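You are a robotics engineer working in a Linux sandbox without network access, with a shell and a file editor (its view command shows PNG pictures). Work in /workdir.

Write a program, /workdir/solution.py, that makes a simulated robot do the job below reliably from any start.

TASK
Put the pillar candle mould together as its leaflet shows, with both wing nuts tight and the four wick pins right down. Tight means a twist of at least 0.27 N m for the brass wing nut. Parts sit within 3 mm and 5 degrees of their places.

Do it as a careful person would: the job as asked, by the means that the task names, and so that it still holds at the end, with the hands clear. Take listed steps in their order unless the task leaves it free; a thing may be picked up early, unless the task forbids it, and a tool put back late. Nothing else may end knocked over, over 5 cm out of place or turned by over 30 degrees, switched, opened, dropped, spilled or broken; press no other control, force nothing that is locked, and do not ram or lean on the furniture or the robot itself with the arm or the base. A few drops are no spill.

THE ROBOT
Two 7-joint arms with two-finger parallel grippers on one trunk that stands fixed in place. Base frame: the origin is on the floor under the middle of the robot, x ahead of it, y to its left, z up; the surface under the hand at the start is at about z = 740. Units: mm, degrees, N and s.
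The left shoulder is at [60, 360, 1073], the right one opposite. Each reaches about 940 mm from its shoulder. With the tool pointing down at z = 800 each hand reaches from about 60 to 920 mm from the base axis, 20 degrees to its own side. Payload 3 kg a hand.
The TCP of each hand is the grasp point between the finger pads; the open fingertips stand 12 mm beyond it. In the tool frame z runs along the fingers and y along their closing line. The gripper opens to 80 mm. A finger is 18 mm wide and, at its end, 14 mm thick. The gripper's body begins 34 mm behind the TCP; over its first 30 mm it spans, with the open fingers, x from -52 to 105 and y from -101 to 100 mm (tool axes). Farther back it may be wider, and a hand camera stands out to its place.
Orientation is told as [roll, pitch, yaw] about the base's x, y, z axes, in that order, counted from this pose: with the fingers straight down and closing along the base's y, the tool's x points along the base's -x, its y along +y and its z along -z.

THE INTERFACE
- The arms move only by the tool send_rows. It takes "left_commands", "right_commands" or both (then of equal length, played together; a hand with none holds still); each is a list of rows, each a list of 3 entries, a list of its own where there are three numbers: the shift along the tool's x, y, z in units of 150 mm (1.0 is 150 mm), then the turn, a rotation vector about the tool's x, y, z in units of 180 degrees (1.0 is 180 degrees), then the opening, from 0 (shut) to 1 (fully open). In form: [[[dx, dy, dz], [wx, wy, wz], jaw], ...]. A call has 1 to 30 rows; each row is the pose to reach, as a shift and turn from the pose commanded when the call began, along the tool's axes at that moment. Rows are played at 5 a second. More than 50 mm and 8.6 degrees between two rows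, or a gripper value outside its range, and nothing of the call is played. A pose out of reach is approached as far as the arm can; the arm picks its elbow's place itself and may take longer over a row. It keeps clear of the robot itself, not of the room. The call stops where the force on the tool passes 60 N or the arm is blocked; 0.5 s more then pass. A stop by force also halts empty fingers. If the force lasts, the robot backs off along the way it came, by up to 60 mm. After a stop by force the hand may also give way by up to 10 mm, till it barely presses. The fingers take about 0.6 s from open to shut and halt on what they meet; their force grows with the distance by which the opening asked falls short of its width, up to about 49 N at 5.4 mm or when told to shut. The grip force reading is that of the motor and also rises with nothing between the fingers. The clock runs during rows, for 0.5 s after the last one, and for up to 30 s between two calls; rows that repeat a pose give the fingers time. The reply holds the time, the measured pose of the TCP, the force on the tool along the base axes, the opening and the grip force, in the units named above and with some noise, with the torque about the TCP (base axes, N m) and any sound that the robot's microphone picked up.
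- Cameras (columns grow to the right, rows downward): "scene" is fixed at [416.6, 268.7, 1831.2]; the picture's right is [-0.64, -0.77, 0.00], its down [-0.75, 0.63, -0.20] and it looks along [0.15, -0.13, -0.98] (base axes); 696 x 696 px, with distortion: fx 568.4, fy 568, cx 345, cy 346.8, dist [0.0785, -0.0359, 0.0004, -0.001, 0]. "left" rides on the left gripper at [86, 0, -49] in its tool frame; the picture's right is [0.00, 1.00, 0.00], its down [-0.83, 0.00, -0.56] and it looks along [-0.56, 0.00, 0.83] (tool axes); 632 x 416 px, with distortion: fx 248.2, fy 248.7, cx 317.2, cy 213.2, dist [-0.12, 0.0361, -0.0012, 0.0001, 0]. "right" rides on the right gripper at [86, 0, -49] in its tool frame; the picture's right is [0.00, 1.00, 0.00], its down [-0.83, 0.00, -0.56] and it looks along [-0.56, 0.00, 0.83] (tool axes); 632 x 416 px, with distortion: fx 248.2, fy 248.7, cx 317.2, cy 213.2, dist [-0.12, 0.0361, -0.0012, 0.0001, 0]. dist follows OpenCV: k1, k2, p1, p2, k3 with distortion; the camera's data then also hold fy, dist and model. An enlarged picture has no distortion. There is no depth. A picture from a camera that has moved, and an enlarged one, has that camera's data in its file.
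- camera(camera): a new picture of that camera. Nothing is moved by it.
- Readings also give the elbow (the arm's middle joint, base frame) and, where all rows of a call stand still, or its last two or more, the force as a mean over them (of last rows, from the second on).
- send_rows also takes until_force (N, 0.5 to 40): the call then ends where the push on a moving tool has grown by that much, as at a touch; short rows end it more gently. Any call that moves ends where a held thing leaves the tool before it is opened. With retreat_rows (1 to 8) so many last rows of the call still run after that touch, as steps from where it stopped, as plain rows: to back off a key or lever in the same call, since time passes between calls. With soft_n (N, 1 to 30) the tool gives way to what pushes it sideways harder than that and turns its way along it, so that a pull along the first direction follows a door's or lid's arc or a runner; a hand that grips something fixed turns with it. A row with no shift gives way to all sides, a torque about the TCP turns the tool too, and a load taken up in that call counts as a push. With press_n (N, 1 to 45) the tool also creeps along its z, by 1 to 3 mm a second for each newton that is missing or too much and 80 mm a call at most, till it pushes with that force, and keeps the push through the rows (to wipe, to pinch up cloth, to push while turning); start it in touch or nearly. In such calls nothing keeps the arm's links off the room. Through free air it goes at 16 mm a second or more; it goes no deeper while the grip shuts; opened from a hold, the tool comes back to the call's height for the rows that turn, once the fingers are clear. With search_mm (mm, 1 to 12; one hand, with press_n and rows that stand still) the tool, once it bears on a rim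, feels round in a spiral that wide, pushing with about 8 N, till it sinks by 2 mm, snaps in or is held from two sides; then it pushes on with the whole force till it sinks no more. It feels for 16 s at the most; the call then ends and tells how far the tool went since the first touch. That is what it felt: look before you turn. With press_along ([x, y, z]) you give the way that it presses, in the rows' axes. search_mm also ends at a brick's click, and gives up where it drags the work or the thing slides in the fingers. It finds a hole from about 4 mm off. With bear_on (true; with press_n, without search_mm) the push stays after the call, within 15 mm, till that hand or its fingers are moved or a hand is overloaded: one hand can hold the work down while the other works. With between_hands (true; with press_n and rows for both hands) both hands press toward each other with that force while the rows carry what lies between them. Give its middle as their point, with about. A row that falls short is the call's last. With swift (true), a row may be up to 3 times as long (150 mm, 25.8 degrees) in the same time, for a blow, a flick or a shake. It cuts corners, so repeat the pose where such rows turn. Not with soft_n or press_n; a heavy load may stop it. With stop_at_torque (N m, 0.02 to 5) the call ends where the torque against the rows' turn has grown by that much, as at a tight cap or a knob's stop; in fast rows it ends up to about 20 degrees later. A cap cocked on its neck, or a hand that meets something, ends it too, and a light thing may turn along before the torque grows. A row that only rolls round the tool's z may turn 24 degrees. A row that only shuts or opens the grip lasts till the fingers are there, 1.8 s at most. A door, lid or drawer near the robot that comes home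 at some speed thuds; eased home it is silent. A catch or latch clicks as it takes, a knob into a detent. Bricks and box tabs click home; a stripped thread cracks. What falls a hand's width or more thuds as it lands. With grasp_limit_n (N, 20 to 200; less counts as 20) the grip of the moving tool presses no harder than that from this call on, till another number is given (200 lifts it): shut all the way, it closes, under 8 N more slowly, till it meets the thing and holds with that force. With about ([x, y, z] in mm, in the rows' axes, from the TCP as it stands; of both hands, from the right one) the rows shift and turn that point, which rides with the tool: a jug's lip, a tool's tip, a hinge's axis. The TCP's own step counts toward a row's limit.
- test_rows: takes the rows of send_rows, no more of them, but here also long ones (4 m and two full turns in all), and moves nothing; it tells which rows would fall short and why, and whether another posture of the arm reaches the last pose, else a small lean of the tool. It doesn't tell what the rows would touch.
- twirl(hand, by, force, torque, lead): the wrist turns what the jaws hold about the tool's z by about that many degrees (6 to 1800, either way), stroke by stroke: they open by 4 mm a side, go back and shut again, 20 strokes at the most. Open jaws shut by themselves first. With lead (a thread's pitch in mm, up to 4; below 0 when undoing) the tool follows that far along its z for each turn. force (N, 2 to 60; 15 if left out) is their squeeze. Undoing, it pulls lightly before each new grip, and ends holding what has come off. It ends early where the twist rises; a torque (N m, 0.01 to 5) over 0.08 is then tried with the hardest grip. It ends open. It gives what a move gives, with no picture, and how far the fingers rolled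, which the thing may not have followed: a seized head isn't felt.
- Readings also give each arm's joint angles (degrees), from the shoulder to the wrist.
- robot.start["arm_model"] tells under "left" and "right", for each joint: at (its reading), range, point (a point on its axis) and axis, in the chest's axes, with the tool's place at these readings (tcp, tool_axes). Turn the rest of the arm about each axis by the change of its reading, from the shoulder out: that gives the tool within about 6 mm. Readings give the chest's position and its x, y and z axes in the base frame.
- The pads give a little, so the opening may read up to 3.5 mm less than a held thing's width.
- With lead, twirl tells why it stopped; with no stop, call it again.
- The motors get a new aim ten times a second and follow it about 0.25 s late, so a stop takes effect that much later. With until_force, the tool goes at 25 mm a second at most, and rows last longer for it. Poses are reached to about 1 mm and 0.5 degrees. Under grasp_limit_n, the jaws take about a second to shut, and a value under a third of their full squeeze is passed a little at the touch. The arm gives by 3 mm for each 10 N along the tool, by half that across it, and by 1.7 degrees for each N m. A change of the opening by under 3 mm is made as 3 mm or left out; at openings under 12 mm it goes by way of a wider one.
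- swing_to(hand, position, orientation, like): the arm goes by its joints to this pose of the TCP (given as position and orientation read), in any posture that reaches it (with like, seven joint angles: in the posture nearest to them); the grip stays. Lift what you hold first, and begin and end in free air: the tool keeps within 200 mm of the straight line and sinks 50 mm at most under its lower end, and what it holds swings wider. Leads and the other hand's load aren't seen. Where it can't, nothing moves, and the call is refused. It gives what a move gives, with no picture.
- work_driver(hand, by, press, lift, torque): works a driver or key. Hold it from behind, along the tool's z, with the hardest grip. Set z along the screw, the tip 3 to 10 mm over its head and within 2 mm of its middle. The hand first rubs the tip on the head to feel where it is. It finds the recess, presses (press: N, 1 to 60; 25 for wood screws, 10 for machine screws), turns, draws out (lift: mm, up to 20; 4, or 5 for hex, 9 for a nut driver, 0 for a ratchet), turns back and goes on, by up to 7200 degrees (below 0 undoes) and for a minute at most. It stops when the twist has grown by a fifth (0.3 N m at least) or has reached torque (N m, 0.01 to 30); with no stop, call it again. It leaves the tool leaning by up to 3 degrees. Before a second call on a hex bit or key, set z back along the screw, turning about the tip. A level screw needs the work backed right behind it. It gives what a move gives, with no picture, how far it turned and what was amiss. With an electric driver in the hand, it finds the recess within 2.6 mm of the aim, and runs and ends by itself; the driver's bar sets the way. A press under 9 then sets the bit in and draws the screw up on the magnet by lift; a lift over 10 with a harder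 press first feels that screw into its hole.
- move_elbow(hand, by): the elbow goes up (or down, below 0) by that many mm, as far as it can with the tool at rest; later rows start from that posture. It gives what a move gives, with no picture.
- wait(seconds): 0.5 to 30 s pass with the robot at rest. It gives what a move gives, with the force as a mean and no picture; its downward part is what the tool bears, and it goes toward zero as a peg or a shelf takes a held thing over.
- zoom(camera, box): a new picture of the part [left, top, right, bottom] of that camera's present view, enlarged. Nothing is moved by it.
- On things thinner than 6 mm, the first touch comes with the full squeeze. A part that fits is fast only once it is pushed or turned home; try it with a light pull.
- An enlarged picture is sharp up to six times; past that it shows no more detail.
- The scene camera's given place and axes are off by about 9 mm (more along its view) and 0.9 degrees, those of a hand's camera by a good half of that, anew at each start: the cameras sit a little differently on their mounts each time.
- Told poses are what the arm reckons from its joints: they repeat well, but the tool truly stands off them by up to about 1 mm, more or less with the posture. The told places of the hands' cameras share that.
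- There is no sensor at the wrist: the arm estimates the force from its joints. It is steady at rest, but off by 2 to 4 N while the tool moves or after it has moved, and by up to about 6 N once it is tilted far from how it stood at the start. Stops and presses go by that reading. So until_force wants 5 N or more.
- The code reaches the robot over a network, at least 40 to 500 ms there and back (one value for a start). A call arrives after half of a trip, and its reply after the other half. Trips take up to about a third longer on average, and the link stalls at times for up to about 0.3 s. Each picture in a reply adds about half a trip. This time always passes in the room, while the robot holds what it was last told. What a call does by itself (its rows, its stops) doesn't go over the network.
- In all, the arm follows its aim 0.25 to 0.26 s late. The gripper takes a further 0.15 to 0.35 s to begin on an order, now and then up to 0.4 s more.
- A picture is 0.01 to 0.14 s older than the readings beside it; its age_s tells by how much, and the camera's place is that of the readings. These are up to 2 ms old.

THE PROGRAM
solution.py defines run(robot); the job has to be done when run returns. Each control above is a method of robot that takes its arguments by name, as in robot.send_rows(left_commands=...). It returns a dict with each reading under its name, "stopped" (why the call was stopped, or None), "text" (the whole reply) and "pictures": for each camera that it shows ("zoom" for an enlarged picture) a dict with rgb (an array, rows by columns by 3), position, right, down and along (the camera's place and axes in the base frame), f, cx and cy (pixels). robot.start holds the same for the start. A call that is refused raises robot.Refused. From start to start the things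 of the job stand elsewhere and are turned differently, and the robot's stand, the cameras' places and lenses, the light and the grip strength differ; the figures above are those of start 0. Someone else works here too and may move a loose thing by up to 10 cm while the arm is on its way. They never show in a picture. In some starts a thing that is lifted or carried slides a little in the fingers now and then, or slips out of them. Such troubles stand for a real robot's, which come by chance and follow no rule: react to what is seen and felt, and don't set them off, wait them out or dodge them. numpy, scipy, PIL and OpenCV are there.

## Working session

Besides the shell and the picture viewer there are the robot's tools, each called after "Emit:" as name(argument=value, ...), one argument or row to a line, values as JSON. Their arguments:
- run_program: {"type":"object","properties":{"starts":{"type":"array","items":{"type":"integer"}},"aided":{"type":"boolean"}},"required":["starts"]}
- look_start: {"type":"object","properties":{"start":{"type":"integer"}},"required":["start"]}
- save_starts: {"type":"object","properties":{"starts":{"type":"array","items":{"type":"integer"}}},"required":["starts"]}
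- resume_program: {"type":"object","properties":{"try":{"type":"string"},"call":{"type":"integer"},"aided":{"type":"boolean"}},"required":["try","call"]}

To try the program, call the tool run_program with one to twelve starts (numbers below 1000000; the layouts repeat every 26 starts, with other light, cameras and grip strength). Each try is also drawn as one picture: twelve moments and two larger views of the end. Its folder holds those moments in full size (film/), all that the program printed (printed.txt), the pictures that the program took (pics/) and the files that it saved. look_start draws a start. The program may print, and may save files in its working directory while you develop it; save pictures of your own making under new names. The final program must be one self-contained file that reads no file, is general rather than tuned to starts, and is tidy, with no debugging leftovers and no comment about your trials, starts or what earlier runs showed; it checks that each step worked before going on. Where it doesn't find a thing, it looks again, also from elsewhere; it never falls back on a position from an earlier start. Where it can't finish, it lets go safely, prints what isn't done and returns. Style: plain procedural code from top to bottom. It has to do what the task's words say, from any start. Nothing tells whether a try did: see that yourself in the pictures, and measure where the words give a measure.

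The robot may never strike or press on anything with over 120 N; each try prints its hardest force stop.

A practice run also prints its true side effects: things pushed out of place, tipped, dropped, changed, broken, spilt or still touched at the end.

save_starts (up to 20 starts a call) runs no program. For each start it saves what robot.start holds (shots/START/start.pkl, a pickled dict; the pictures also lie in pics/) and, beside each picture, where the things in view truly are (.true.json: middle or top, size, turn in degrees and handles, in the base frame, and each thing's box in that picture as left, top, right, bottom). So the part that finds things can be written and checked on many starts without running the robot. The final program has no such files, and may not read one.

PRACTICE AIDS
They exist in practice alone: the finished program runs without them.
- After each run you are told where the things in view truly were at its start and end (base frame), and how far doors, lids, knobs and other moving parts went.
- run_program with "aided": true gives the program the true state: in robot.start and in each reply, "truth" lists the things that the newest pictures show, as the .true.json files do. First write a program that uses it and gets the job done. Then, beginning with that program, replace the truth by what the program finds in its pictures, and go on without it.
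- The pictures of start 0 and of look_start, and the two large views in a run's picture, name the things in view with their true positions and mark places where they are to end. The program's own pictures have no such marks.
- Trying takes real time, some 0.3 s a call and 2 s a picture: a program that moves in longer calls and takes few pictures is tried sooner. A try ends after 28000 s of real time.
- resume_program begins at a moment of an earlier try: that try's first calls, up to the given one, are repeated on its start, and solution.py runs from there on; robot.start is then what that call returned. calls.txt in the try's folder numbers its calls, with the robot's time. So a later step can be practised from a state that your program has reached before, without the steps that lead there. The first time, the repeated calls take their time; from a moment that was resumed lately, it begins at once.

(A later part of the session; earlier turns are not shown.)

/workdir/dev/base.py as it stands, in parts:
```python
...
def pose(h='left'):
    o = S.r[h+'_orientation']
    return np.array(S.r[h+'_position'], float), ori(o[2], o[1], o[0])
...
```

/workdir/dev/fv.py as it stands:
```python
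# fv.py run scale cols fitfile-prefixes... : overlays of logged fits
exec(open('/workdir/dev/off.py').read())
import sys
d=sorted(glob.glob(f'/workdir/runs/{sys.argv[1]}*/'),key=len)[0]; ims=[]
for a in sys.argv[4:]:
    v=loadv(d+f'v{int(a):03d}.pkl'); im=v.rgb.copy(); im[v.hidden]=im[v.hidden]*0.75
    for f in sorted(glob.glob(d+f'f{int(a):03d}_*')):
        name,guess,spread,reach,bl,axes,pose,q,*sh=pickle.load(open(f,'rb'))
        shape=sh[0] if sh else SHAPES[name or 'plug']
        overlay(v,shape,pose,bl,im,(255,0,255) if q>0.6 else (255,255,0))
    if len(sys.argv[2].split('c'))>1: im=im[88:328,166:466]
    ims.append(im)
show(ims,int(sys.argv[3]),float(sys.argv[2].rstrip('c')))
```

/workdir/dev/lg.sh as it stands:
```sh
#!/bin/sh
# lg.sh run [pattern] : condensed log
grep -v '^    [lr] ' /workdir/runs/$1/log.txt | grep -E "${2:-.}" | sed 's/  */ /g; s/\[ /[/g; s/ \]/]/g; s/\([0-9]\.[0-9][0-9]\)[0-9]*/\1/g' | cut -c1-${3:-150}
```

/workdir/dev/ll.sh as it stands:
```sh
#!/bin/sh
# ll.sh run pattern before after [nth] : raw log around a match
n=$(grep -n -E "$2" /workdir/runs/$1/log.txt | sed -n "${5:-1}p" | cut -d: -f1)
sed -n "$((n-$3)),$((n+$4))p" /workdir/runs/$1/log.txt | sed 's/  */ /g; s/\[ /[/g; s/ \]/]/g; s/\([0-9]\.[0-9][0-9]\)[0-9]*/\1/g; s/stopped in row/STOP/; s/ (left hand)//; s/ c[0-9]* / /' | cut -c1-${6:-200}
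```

```bash
cd /workdir/dev; for s in 12 15 14 8; do echo "--- $s"; ./lg.sh 038_start$s 'Setback|REST|TWIST|UNDO|draw_in|set_down|Not done|Stopped|PULL|=== nut' 130 | sed -E 's/(REST [a-z]+ [-0-9.]+) .*/\1/' | tr '\n' '|' | sed 's/|REST/,/g' | tr '|' '\n' | uniq -c | cut -c6- | head -42; done
```

```text
--- 12
 1 REST plug -0.36, plug 0.25, plug 0.21
 1 draw_in plug@[880.36 634.72 745.4]
 1 Setback: there is no room to grip the plug
 1 draw_in plug@[880.25 635.87 746.35]
 1 Setback: there is no room to grip the plug
 1 draw_in plug@[879.85 635.89 746.8]
 1 Setback: there is no room to grip the plug
 1 draw_in plug@[879.6 635.6 747.33]
 1 draw_in plug@[879.14 676.41 745.4]
 1 Setback: there is no room to grip the plug
 1 draw_in plug@[880.54 636.44 747.23]
 1 Setback: there is no room to grip the plug
 1 draw_in plug@[880.55 636.07 747.02]
 1 Setback: there is no room to grip the plug
 1 draw_in plug@[881.37 637. 745.]
 1 draw_in plug@[880.17 636.09 745.4]
 1 Setback: there is no room to grip the plug
 1 draw_in plug@[881.78 636.48 745.06]
 1 Setback: there is no room to grip the plug
 1 Not done: plug, tube, tube, tube, tube, plate, nut, nut, guide, guide, guide, guide, pin, pin, pin, pin
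--- 15
 1 REST plug -0.25, plug -0.10, plug -0.43
 1 draw_in plug@[940.98 418.79 749.5]
 1 set_down plug@[905.63 439.13 748.74]
 1 Setback: the arm stopped on its way: stopped in row 7 (left hand): the held thing left the tool; the commanded pose is now the mea
 1 set_down plug@[906.43 440.77 748.45], plug -0.13, tube 0.18, tube 0.52, tube 0.29, tube 0.25, plate 0.88
 1 === nut -128.0 t436.8 T358
 1 set_down nut@[545.78 31.1 756.81]
 1 Setback: the grip on the nut failed
 1 === nut -128.0 t509.7 T411, nut 0.35
 1 PULL [0. 0. 0.] [1. 3.6 -5.]
 1 TWIST [-0.03 0.08 -0.01] -120.36 None
 1 TWIST [0.25 0.47] -158.39 None
 1 UNDO [0.07 0.14 0.09 0.12 0.08 -0.03 0.04 0.04 0.03 0.02 0.01 0.08 0.04 -0.06 0.01 -0.03 0.03 -0.01 -0.01 -0.02 -0.02 -0.01 0.02 0
 1 Setback: the nut is not seen on its rod
 1 === nut -128.0 t1066.6 T2018
 1 TWIST [0.83] 16.65 None
 1 Setback: the plate is out of its place
 1 === nut -128.0 t1119.5 T2102
 1 Setback: the nut is not seen on its rod
 1 === nut -128.0 t1152.7 T2121
 1 set_down nut@[552.35 123.03 757.22]
 1 set_down nut@[454.71 426.26 754.78], nut 1.98
 1 Setback: the arm stopped on its way: stopped in row 8 (left hand): the held thing left the tool; the commanded pose is now the mea
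 3 Setback: a plate is nowhere to be seen
 1 Not done: plug, plug, plug, tube, tube, tube, plate, nut, nut, guide, guide, guide, guide, pin, pin, pin, pin
--- 14
 1 REST plug -0.16
 1 Setback: the plug is not where it was, plug 0.14, plug 0.58, plug 3.25, plug 1.83, plug 4.40, plug 0.42, tube 0.14, tube -0.01, tube 0.07
 1 set_down tube@[950.52 447.71 732.26], tube 0.64, plate -0.62
 1 === nut -128.0 t436.9 T360
 1 set_down nut@[592.22 315.48 740.2]
 1 Setback: the grip on the nut failed
 1 === nut -128.0 t514.3 T414, nut -0.07
 1 PULL [0. 0. 0.1] [1.3 3.4 -2.6]
 1 TWIST [-0.04 -0.01 0.01] -153.80 None
 1 TWIST [0.04 0.03 -0.08] -30.2 None
 1 TWIST [0.39 0.62] -115.39 None
 1 UNDO [0. 0.09 0.06 -0.05 -0.05 0.08 -0.02 0.1 0.09 0.1 0.03 0.05 0.14 0.18 0.12 0.15 0.11 0.08 0.01 -0.02 -0.05 -0.07 0. -0.04 -0.
 1 TWIST [0.21 0.43] -115.59 None
 1 Setback: the plate is out of its place
 1 === nut -128.0 t1135.8 T2129
 1 TWIST [0.15 0.38 0.53] 65.20 None
 1 Setback: the plate is out of its place
 1 === nut -128.0 t1188.7 T2190
 1 TWIST [0.19 0.36 0.41 0. -0.15] 64.39 None
 1 Setback: the stand is not where it was
 1 === nut -128.0 t1285.5 T2284
 1 TWIST [0.04 0.1 -0.01] 46.10 None
 1 TWIST [0.01 0.11 0.02] 31.90 None
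 1 TWIST [0.05 0.28 0.64] 13.69 None
 4 Setback: the stand is not where it was
 1 Not done: nut, nut, guide, guide, guide, guide, pin, pin, pin, pin
--- 8
 1 REST plug 0.42, plug 0.73, plug 0.14, plug 0.61, tube 3.84, tube 0.68, tube 3.42
 1 set_down tube@[906.63 448.9 740.67], tube 0.79, plate 16.72, plate 15.73, plate 15.73, plate 17.32, plate 2.92
 1 === nut -128.0 t347.9 T304
 1 set_down nut@[489.83 149.88 747.24], nut 0.09
 1 PULL [0. 0. 0.1] [-1.1 0.4 -4.]
 1 TWIST [-0.06 -0.03 0.08] -158.72 None
 1 TWIST [-0.04 0.02 -0.05] -114.90 None
 1 TWIST [0.05 0.1 -0.05] -154.1 None
 1 TWIST [0.05 0.07 0.15 -0.01 0.07] -151.8 None
 1 TWIST [-0.08 0.04 -0.01] 2.90 None
 1 TWIST [0.13 -0.02 -0.09 -0.07 -0.12] -128.3 None
 1 TWIST [-0.16 -0.06 -0.05] -147.20 None
 1 TWIST [0.11 0.1 0.1] -158.76 None
 1 TWIST [0.07 0.34 0.36 0.79] -9.69 None
 1 UNDO [0.02 -0.12 -0.03 -0.14 -0.11 -0.16 -0.2 -0.08 -0.03 -0.19 -0.1 -0.07 -0.1 -0.18 -0.16 -0.01 -0.07 -0.27]
 1 TWIST [0.02 0.03 0.13 -0.12 1.18] -6.5 None
 1 Setback: the plate is out of its place
 1 === nut -128.0 t1052.3 T1668
 1 TWIST [1.15] -11.20 None
 1 Setback: the plate is out of its place
 1 === nut -128.0 t1101.7 T1720
 1 Setback: the nut is not seen on its rod
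 1 === nut -128.0 t1126.2 T1734
 1 Setback: the nut is not seen on its rod
 1 === nut -128.0 t1151.7 T1748
 1 Setback: the nut is not seen on its rod
 1 === nut -128.0 t1177.3 T1762
 1 TWIST [0.29 -1.08 -1.06 -1.13 -1.01] -10.70 None
 1 Setback: the stand turns with the nut
 1 === nut -128.0 t1255.3 T1863
 1 TWIST [1.22] -20.1 None
 1 Setback: the plate is out of its place
 1 === nut -128.0 t1303.1 T1918
 1 TWIST [0.51] -20.40 None
 1 Setback: the plate is out of its place
 1 Not done: nut, nut, guide, guide, guide, guide, pin, pin, pin, pin
```

```bash
cd /workdir/dev && for s in 15 14 8; do echo "--- $s"; ./lg.sh 038_start$s 'NUT|TWIST|UNDO|fit plate|Setback: the plate' 100 | sed -E 's/NUT \[[-0-9.]+ [-0-9.]+ ([-0-9.]+)\] ([-0-9]+).*/N\1@\2/' | tr '\n' '|' | sed 's/|N/ /g' | tr '|' '\n' | grep -A14 -m1 '@' | cut -c1-260; done; ls ../runs/038_start14/film
```

```text
--- 15
 fit plate v83 q0.73 n59 d[-0.14 -0.47 0.] r[0. -0. 0.] 7.28@-88 6.@-121 5.41@-122 4.82@-122 4.47@-121 3.51@-121 3.39@-121 2.25@-121 1.78@-122 1.09@-121 0.12@-120 -0.36@-120
TWIST [-0.03 0.08 -0.01] -120.36 None -0.81@-120 -1.37@-120 -2.06@-120 -2.48@-120
TWIST [0.25 0.47] -158.39 None
UNDO [0.07 0.14 0.09 0.12 0.08 -0.03 0.04 0.04 0.03 0.02 0.01 0.08 0.04 -0.06 0.01 -0.03 0.03 -0.01  -2.61@-103
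TWIST [0.83] 16.65 None
 fit plate v104 q0.30 n190 d[-1.64 0.9 0.05] r[0.51 0.04 -0.2]
Setback: the plate is out of its place
 fit plate v125 q0.58 n53 d[0.5 0.86 0.] r[0. -0. -0.]
 fit plate v126 q0.28 n193 d[0.63 1.17 0.01] r[-0.15 -0.16 0.36]
--- 14
 fit plate v91 q0.73 n43 d[0.09 -0.31 -0.] r[0. 0. -0.] 7.25@95 6.35@-114 5.75@-114 5.07@-114 4.47@-114 4.01@-114 3.11@-113 2.61@-114 1.8@-114
TWIST [-0.04 -0.01 0.01] -153.80 None 1.22@-116 0.69@-113
TWIST [0.04 0.03 -0.08] -30.2 None -0.04@-112 -0.54@-113 -1.26@-112 -1.89@-112 -2.28@-111
TWIST [0.39 0.62] -115.39 None
UNDO [0. 0.09 0.06 -0.05 -0.05 0.08 -0.02 0.1 0.09 0.1 0.03 0.05 0.14 0.18 0.12 0.15 0.11 0.08 0.01  -2.4@-63
TWIST [0.21 0.43] -115.59 None
 fit plate v109 q0.33 n218 d[-0.46 2.5 0.16] r[-0.88 -0.16 -0.51]
Setback: the plate is out of its place -2.5@-74
TWIST [0.15 0.38 0.53] 65.20 None
 fit plate v114 q0.32 n213 d[-0.49 2.01 0.18] r[-0.54 -0.02 -0.45]
Setback: the plate is out of its place -2.65@105
TWIST [0.19 0.36 0.41 0. -0.15] 64.39 None -2.56@87
TWIST [0.04 0.1 -0.01] 46.10 None
TWIST [0.01 0.11 0.02] 31.90 None
TWIST [0.05 0.28 0.64] 13.69 None
--- 8
 fit plate v75 q0.57 n61 d[1.34 -0.01 0.] r[0. -0. -0.] 7.9@-88 6.49@-122 5.6@-121 5.25@-121 4.85@-121 3.95@-121 3.75@-121 2.86@-120 2.19@-121 1.64@-121
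TWIST [-0.06 -0.03 0.08] -158.72 None 0.73@-123
TWIST [-0.04 0.02 -0.05] -114.90 None
TWIST [0.05 0.1 -0.05] -154.1 None 0.33@-120 -0.64@-120
TWIST [0.05 0.07 0.15 -0.01 0.07] -151.8 None -0.88@-119
TWIST [-0.08 0.04 -0.01] 2.90 None
TWIST [0.13 -0.02 -0.09 -0.07 -0.12] -128.3 None
TWIST [-0.16 -0.06 -0.05] -147.20 None
TWIST [0.11 0.1 0.1] -158.76 None -1.69@-123 -2.09@-120 -2.52@-120
TWIST [0.07 0.34 0.36 0.79] -9.69 None
UNDO [0.02 -0.12 -0.03 -0.14 -0.11 -0.16 -0.2 -0.08 -0.03 -0.19 -0.1 -0.07 -0.1 -0.18 -0.16 -0.01 -0 -2.68@34
TWIST [0.02 0.03 0.13 -0.12 1.18] -6.5 None
 fit plate v94 q0.37 n237 d[-2.86 1.67 -0.01] r[0.66 -0.25 -0.01]
Setback: the plate is out of its place -2.64@29
TWIST [1.15] -11.20 None
00_0s.png
01_50s.png
02_101s.png
03_165s.png
04_231s.png
05_355s.png
06_489s.png
07_716s.png
08_842s.png
09_1046s.png
10_1222s.png
11_1493s.png
```

View /workdir/runs/038_start14/film.png

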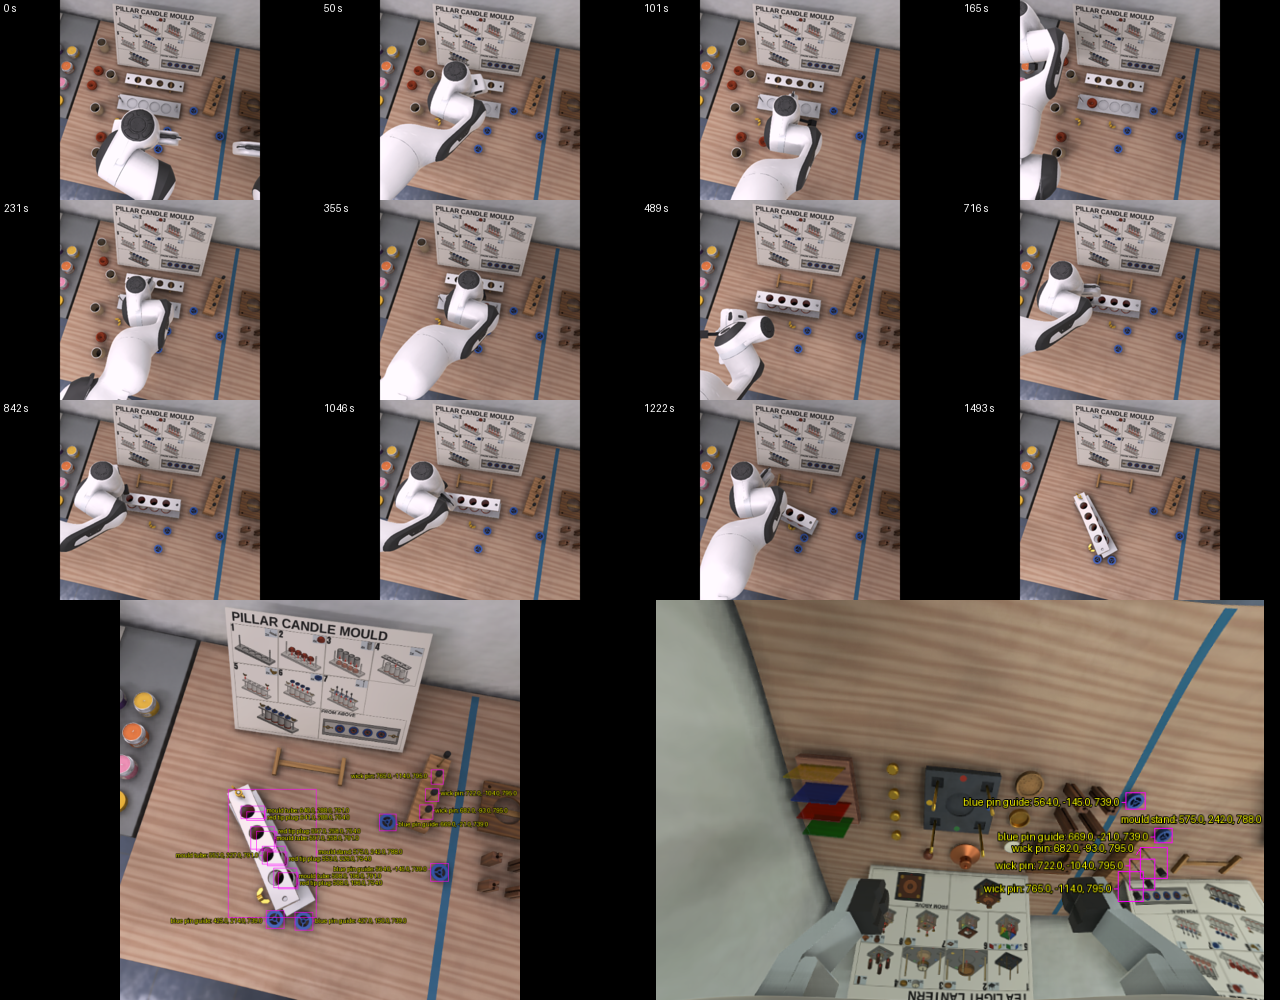

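```bash
cd /workdir/dev && cat > lr.sh <<'E'
#!/bin/sh
# like ll.sh but shorter lines
./ll.sh "$1" "$2" $3 $4 ${5:-1} 400 | sed -E 's/ e\[[^]]*\]//; s/ q\[[^]]*\] E-?[0-9]+//; s/ T[0-9]+ / /; s/; the commanded pose.*//; s/; the comm.*//; s/until_force/uf/; s/stop_at_torque/sat/' | cut -c1-${6:-170}
E
chmod +x lr.sh; ./lr.sh 038_start14 TWIST 10 12 6; echo; ./lr.sh 038_start14 TWIST 9 8 7
```

```text
NUT [0.53 0.14 -2.65] 105.53
 l 12r p[680.1 317.6 872.9] a[85.8 -0.2 -0.1] F[-1.5 1.1 0.1] Tz-0.09 o20.1 g0.0 t1199.6 
 l 7r p[680. 317.3 848.2] a[85.6 -0.2 -0.2] F[1. 1.7 2.2] Tz-0.03 o20.1 g0.0 t1201.6 {'uf': 10} 
 l 18r p[680.1 317.5 848.] a[64.4 0. -0.1] F[1.1 1.6 1.3] Tz0.16 o20.1 g0.1 t1206.0 {'sat': 0.3} STOP 11: the torque grew by the amount asked; the com 
 l 1r p[680.2 317.7 848.1] a[67.2 0. 0.] F[2.3 2.3 1.4] Tz0.02 o20.1 g0.2 t1206.8 
 l 2r p[680.2 317.3 847.9] a[64. 0. 0.] F[1.3 2.2 2.3] Tz0.2 o20.1 g0.0 t1209.4 
 l 2r p[680.2 317.3 848.] a[63.5 -0. -0.1] F[0.9 2. 1.6] Tz0.4 o20.1 g0.4 t1212.0 
 l 2r p[680.3 317.3 847.9] a[62.6 -0.1 -0.1] F[0.2 1.1 1.6] Tz0.43 o20.4 g13.2 t1215.3 
 l 2r p[680.6 317.6 847.6] a[60.4 0. 0.] F[2.7 -0.5 2.7] Tz0.38 o14.7 g28.5 t1218.2 STOP 2: the held thing left the tool
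 l 2r p[680.6 317.6 847.6] a[59.1 0. 0.] F[2. -0.2 2.4] Tz-0.14 o19.5 g0.1 t1220.8 
TWIST [0.19 0.36 0.41 0. -0.15] 64.39 None
 l 1r p[680.6 317.8 847.6] a[67. 0. 0.] F[1.5 1.4 -0.2] Tz-0.02 o19.5 g0.0 t1223.2 
 l 2r p[679.3 317. 873.7] a[66.8 0. 0.] F[1.2 0.9 1.6] Tz-0.17 o19.5 g0.1 t1224.2 
look_at_mould 
 l 3r p[679.4 316.8 921.9] a[66.9 -0. 0.2] F[0.2 1.4 2.3] Tz-0.03 o80.1 g0.0 t1226.0 
 l 10r p[671.6 189.3 922.7] a[-3.7 0.1 -0.1] F[-0.8 2.6 1.] Tz-0.19 o80.1 g0.0 t1228.6 
 l 21r p[671.9 190.1 922.] a[-160.2 0.1 0.2] F[1.9 1. 1.7] Tz-0.12 o80.1 g0.0 t1233.6 
 l 4r p[671.6 189.5 922.2] a[-183.6 0.2 -0.1] F[0.5 2.4 2.1] Tz-0.1 o80.1 g0.0 t1235.0 
 l 2r p[671.6 189.4 922.2] a[-183.5 0.2 -0.1] F[0.5 2.4 2.] Tz-0.1 o80.1 g0.0 t1236.0 
 fit stand v119 q0.20 n50 d[-1.16 5.84 0.] r[0. -0. 0.37]
Setback: the stand is not where it was
clear_hand left
 l 3r p[671.6 189.4 922.2] a[-183.5 0.2 -0.1] F[0.5 2.4 2.] Tz-0.11 o80.1 g0.2 t1238.5 

 fit nut v132 q0.87 n52 d[-0.07 0.43 -2.56] r[-0.12 -0.01 0.28]
NUT [-0.07 0.43 -2.56] 87.93
 l 11r p[679.5 314.8 873.8] a[68.2 0.4 -0.2] F[0.8 -0.9 2.7] Tz-0.07 o20.7 g0.2 t1295.1 
 l 7r p[679.5 315.5 847.6] a[68.1 0.4 -0.2] F[0.8 1.8 3.2] Tz-0.09 o20.7 g0.0 t1297.2 {'uf': 10} 
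 l 18r p[680. 315.3 847.9] a[46.1 0. 0.1] F[1.1 -1.6 1.4] Tz0.23 o20.4 g17.2 t1302.0 {'sat': 0.3} STOP 12: the torque grew by the amount asked; the com 
 l 1r p[679.8 315.3 847.9] a[48.5 0. 0.1] F[0.4 0.6 2.1] Tz0.02 o20.4 g0.0 t1303.3 
 l 2r p[679.9 315.3 848.] a[45.1 0. 0.1] F[1. 1.3 1.9] Tz0.06 o20.4 g0.1 t1305.9 
 l 2r p[679.9 315.3 848.] a[44.6 -0. 0.1] F[1.3 1.4 2.2] Tz0.12 o20.4 g0.1 t1308.5 
 l 2r p[679.9 315.3 848.] a[43.6 -0. 0.1] F[0.4 1.5 1.5] Tz0.01 o20.4 g0.0 t1311.1 
TWIST [0.04 0.1 -0.01] 46.10 None
 l 18r p[679.9 315.2 847.9] a[31.9 0. 0.1] F[0.9 0. 1.4] Tz-0.17 o14.4 g26.9 t1316.3 {'sat': 0.3} STOP 7: the torque grew by the amount asked
 l 1r p[679.6 315.5 847.8] a[34.5 0. 0.] F[1.9 1.7 3.7] Tz-0.14 o19.8 g0.0 t1317.1 
 l 2r p[679.5 315.4 847.7] a[31.1 0. 0.] F[-0.4 1.2 2.3] Tz-0.14 o19.8 g0.1 t1319.8 
 l 2r p[679.5 315.4 847.7] a[30.1 0. 0.] F[0.2 0.2 2.5] Tz-0.03 o19.8 g0.1 t1322.4 
 l 2r p[679.5 315.3 847.6] a[29.3 0. 0.] F[1. 0.7 1.6] Tz-0.13 o19.8 g0.1 t1325.0 
TWIST [0.01 0.11 0.02] 31.90 None
 l 17r p[679.6 314.8 847.6] a[13.7 -0.2 0.1] F[0.8 -1. 3.5] Tz-0.02 o19.8 g0.9 t1330.7 {'sat': 0.3} STOP 8: the torque grew by the amount asked
 l 1r p[679.6 314.8 847.6] a[16.7 -0.1 0.1] F[0.2 1. 2.9] Tz-0.06 o19.8 g0.1 t1331.5 
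```

```bash
cd /workdir/dev && ./lg.sh 038_start14 'fit (stand|nut) v1(0[89]|[12][0-9])' 70 | awk '{print $2,$3,$4}' | uniq | tr '\n' ';'; python3 fv.py 038_start14 0.8 3 109 110 116 117 118 106
```

```text
nut v108 q0.99;stand v109 q0.99;stand v111 q0.99;nut v111 q0.85;nut v113 q0.87;stand v114 q0.99;stand v116 q0.99;nut v116 q0.89;nut v118 q0.94;stand v119 q0.20;stand v121 q0.18;stand v128 q0.97;stand v128 q0.99;nut v128 q0.90;
```

View /workdir/dev/m.png

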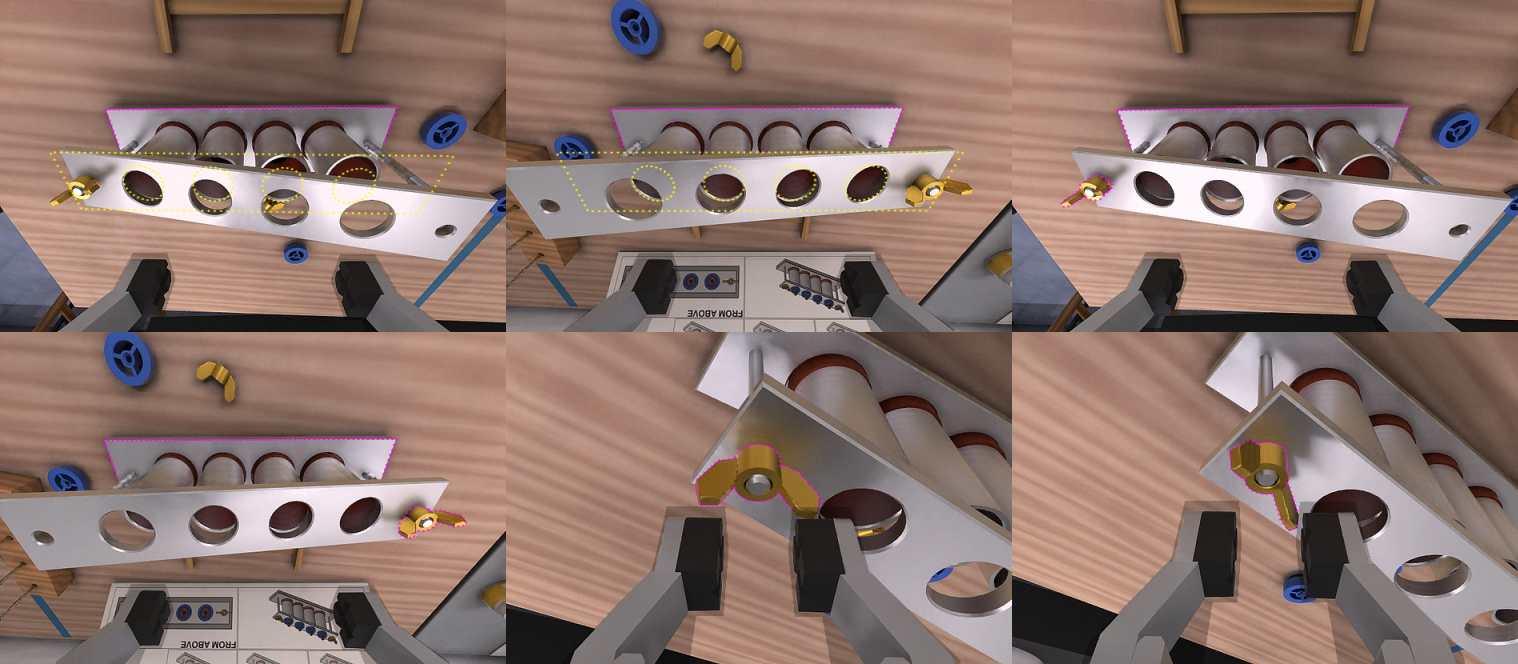

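```bash
cd /workdir/dev
./lr.sh 038_start14 'grip on the nut failed' 22 0 1 140 | grep -v '^ l [0-9]*r.*o5[0-9]\.[0-9] g0'; ./lg.sh 038_start14 'EXAMINE|recognise|pick plug' ; echo; ./lr.sh 038_start15 'grip on the nut failed' 20 0 1 140 | grep -E 'fit|pick|EXAM|g[1-9]'; ./lg.sh 038_start15 'EXAMINE nut'; echo;  ./lr.sh 038_start15 'Setback: the arm' 17 0 1 150; echo; ./lg.sh 038_start8 | grep -A22 'pick plate' | cut -c1-90
```

```text
 l 5r p[584.1 327.7 827.6] a[-56. -0.1 0.] F[0.5 1.7 1.6] Tz-0.16 o38.4 g66.0 t451.3 
 l 21r p[481.9 432.4 827.9] a[100.6 0. 0.] F[0.6 -1.7 -0.2] Tz-0.21 o38.4 g66.2 t456.1 
 l 3r p[481.3 431.8 757.8] a[100.5 0. 0.] F[-1.5 1.7 2.5] Tz0.03 o38.4 g65.3 t457.3 
 fit nut v81 q0.97 n58 d[-0.31 0.09 -0.25] r[-0.12 0.19 -0.2]
 l 6r p[481.6 431.6 745.4] a[100.5 0. 0.] F[0.3 2.9 0.9] Tz0.06 o38.4 g65.8 t459.4 {'uf': 8} 
examine nut@[478.78 446.76 739.9] [479.95 440.3 732.5]
 l 3r p[481.4 430.6 845.1] a[100.5 0. 0.] F[1. 1.2 1.9] Tz-0.08 o80.1 g0.1 t463.6 
 l 3r p[479.9 443.6 845.1] a[85.9 0.1 0.] F[-0.2 1.1 1.] Tz-0.02 o80.1 g0.0 t464.8 
 l 13r p[484. 440.3 845.6] a[-4.2 0.1 -0.1] F[-1.4 1.1 1.4] Tz-0.04 o80.1 g0.1 t468.2 
 recognise nut v[82, 83] at [479.95 440.3 732.5]
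EXAMINE nut 0.88 [481.37 448.35 739.86] 90.09
pick nut@[481.37 448.35 739.86] namespace(hand='left', position=array([4
 fit nut v84 q0.89 n78 d[-0.16 -0.98 -0.11] r[0.11 0.86 0.01]
 l 3r p[483.8 432.5 749.6] a[-80.5 50. -0.1] F[1.7 2. 3.3] Tz0.34 o16.5 g65.9 t482.8 
Setback: the grip on the nut failed
 recognise nut v[21, 22] at [580.85 167.26 732.5]
EXAMINE nut 0.86 [574.94 174.24 740.24] 90.88
 recognise nut v[23, 24] at [584.75 321.79 732.5]
EXAMINE nut 0.84 [592.14 315.51 740.22] 89.85
pick plug@[497.06 284.59 732.5] namespace(hand='left', position=array([4
pick plug@[828.66 460.36 732.5] namespace(hand='left', position=array([8
 recognise plug v[32, 33] at [828.66 460.36 732.5]
EXAMINE plug 0.19 [813.25 461.93 763.85] 56.96
 recognise plug v[39, 40] at [880.45 440.83 732.5]
EXAMINE plug 0.96 [880.44 441.68 733.35] 1.32
pick plug@[749.72 476.75 732.5] namespace(hand='left', position=array([7
pick plug@[507.18 389.94 732.5] namespace(hand='left', position=array([5
pick plug@[880.44 441.68 733.35] namespace(hand='left', position=array([8
 recognise nut v[82, 83] at [479.95 440.3 732.5]
EXAMINE nut 0.88 [481.37 448.35 739.86] 90.09
 recognise nut v[87, 88] at [482.3 440.89 732.5]
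EXAMINE nut 0.84 [482.62 432.68 732.67] 0.59
 recognise nut v[130, 131] at [679.85 315.85 832.66]
EXAMINE nut 0.79 [679.54 315.13 833.47] 0.71

 l 3r p[467.1 414.8 775.8] a[-36.3 -20. 0.1] F[-1.3 0.2 0.5] Tz0.24 o38.4 g58.6 t451.9 
 fit nut v73 q0.90 n45 d[-1.24 0.06 1.02] r[-0.19 0.46 0.43]
 l 6r p[466.1 415.2 764.5] a[-36.2 -20.1 0.2] F[-1.9 -0.5 2.1] Tz0.26 o38.4 g59.6 t453.8 {'uf': 8} 
EXAMINE nut 0.67 [455.16 425.94 758.2] 87.98
pick nut@[455.16 425.94 758.2] namespace(hand='left', position=array([4
 fit nut v76 q0.81 n79 d[0.57 -0.59 -0.03] r[3.24 -1.05 -1.92]
 l 3r p[468.2 416.2 767.] a[-36.3 50. -0.1] F[-0.4 -3.1 3.2] Tz-0.26 o16.8 g53.3 t477.2 
EXAMINE nut 0.82 [545.64 31.17 757.3] 90.31
EXAMINE nut 0.83 [552.75 122.45 756.89] 90.28
EXAMINE nut 0.67 [455.16 425.94 758.2] 87.98
EXAMINE nut 0.86 [460.85 417.36 749.1] 0.76
EXAMINE nut 0.89 [643.99 278.23 849.57] 0.16
EXAMINE nut 0.89 [455.03 426.91 756.62] 89.74
EXAMINE nut 0.86 [459.42 419.46 749.72] 0.67

 l 9r p[904.6 440.1 784.] a[-111.3 0.1 -36.1] F[-0.8 -2.5 2.7] Tz0.15 o0.0 g45.0 t205.7 {'uf': 25} 
 l 3r p[904.2 440.8 833.2] a[-111.2 0.1 -36.] F[-1.2 -0.5 -1.6] Tz0.13 o0.0 g45.1 t206.9 
pick plug@[908.74 443.95 749.5] namespace(hand='left', position=array([9
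 l 3r p[903.7 440.8 877.7] a[-111.1 0.2 -36.1] F[-0.1 1. -1.1] Tz0.12 o59.4 g0.0 t208.1 
 l 3r p[827.4 432.4 878.3] a[-111. -0.1 -36.1] F[-0.9 -1.2 -0.4] Tz0.23 o59.4 g0.0 t210.0 
 l 6r p[826.2 433.7 877.5] a[-111.1 -0. -0.1] F[-0.2 0. -1.5] Tz0.01 o59.4 g0.0 t212.5 
 l 13r p[826. 435.4 877.9] a[-19.2 -0.1 0.2] F[0.3 -1.1 -0.6] Tz-0.14 o59.4 g0.1 t215.7 
 l 5r p[825.7 436. 878.3] a[-19.4 -29.9 -0.1] F[-1.3 0.1 0.2] Tz0.04 o59.4 g0.0 t217.2 
 l 3r p[909.1 444. 877.7] a[-19.5 -29.9 0.] F[-2.7 -0.3 1.1] Tz0.02 o59.4 g0.0 t218.5 
 l 2r p[908.3 443.9 837.5] a[-19.5 -29.9 0.] F[-1.2 -1.2 -1.7] Tz0.28 o59.4 g0.2 t219.7 
 fit plug v38 q0.94 n111 d[-0.15 -5.22 0.16] r[0.03 0. 0.01]
 l 2r p[908.3 438.7 838.6] a[-19.5 -29.9 0.] F[-1.7 -1.1 -2.5] Tz0.14 o59.4 g0.1 t220.8 
 l 10r p[909. 438.2 768.1] a[-19.5 -29.9 0.] F[-1.9 -0.2 -2.] Tz0.24 o59.4 g0.0 t224.3 {'uf': 10} 
 l 3r p[909. 438.1 768.] a[-19.5 -29.9 0.] F[-1.9 -0.2 -1.9] Tz0.25 o37.5 g58.7 t226.4 
 fit plug v39 q0.79 n54 d[3. -0.16 -0.66] r[-0.11 1. 0.07]
set_down plug@[905.63 439.13 748.74]
 l 7r p[908.5 438.2 901.3] a[-19.5 -30. -0.1] F[-1. -0.3 -0.2] Tz0.0 o27.7 g0.1 t229.4 STOP 7: the held thing left the tool
Setback: the arm stopped on its way: STOP 7: the held thing left the tool

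pick plate@[829. 149. 752.6] namespace(hand='left', position=array([8
 fit plate v60 q0.87 n243 d[0.09 1.08 0.17] r[0. -0.01 0.44]
 fit plate v61 q0.97 n202 d[2.46 0. 0.28] r[-0.04 -0.21 -0.03]
insert plate@[831.55 149.9 753.13] 0.0 -184.84
 fit plate v62 q0.92 n197 d[1.63 -0.38 -0.99] r[-0.09 0.05 -0.]
 fit stand v62 q1.00 n73 d[0.67 0.08 -0.] r[0. 0. -0.]
ARM [0.67 0.08 -0.] 1.0
REST plate 16.72 [0.4 0.2 -0.4]
 fit plate v63 q0.92 n195 d[1.63 -0.21 -1.08] r[0.02 0.36 0.05]
 fit stand v63 q0.97 n72 d[0.38 -0.07 -0.] r[-0. 0. 0.]
ARM [0.38 -0.07 -0.] 0.97
REST plate 15.73 [-0.6 -0.3 -1.2]
 fit plate v64 q0.91 n196 d[1.69 -0.4 -1.16] r[-0.1 0.05 -0.04]
 fit stand v64 q0.97 n72 d[0.5 -0.03 -0.] r[0. 0. -0.]
ARM [0.5 -0.03 -0.] 0.97
REST plate 15.73 [-0.7 0.6 -1.2]
 fit plate v65 q0.93 n199 d[1.57 -0.09 -1.28] r[-0.12 0. -0.11]
 fit stand v65 q0.97 n71 d[0.39 -0.03 -0.] r[0. 0. 0.]
ARM [0.39 -0.03 -0.] 0.97
REST plate 17.32 [-0.5 -0.7 -0.3]
 fit plate v66 q0.91 n193 d[1.37 -0.24 -0.92] r[-0.09 0.15 -0.01]
 fit stand v66 q0.97 n72 d[0.25 -0.06 -0.] r[-0. 0. 0.]
ARM [0.25 -0.06 -0.] 0.97
```

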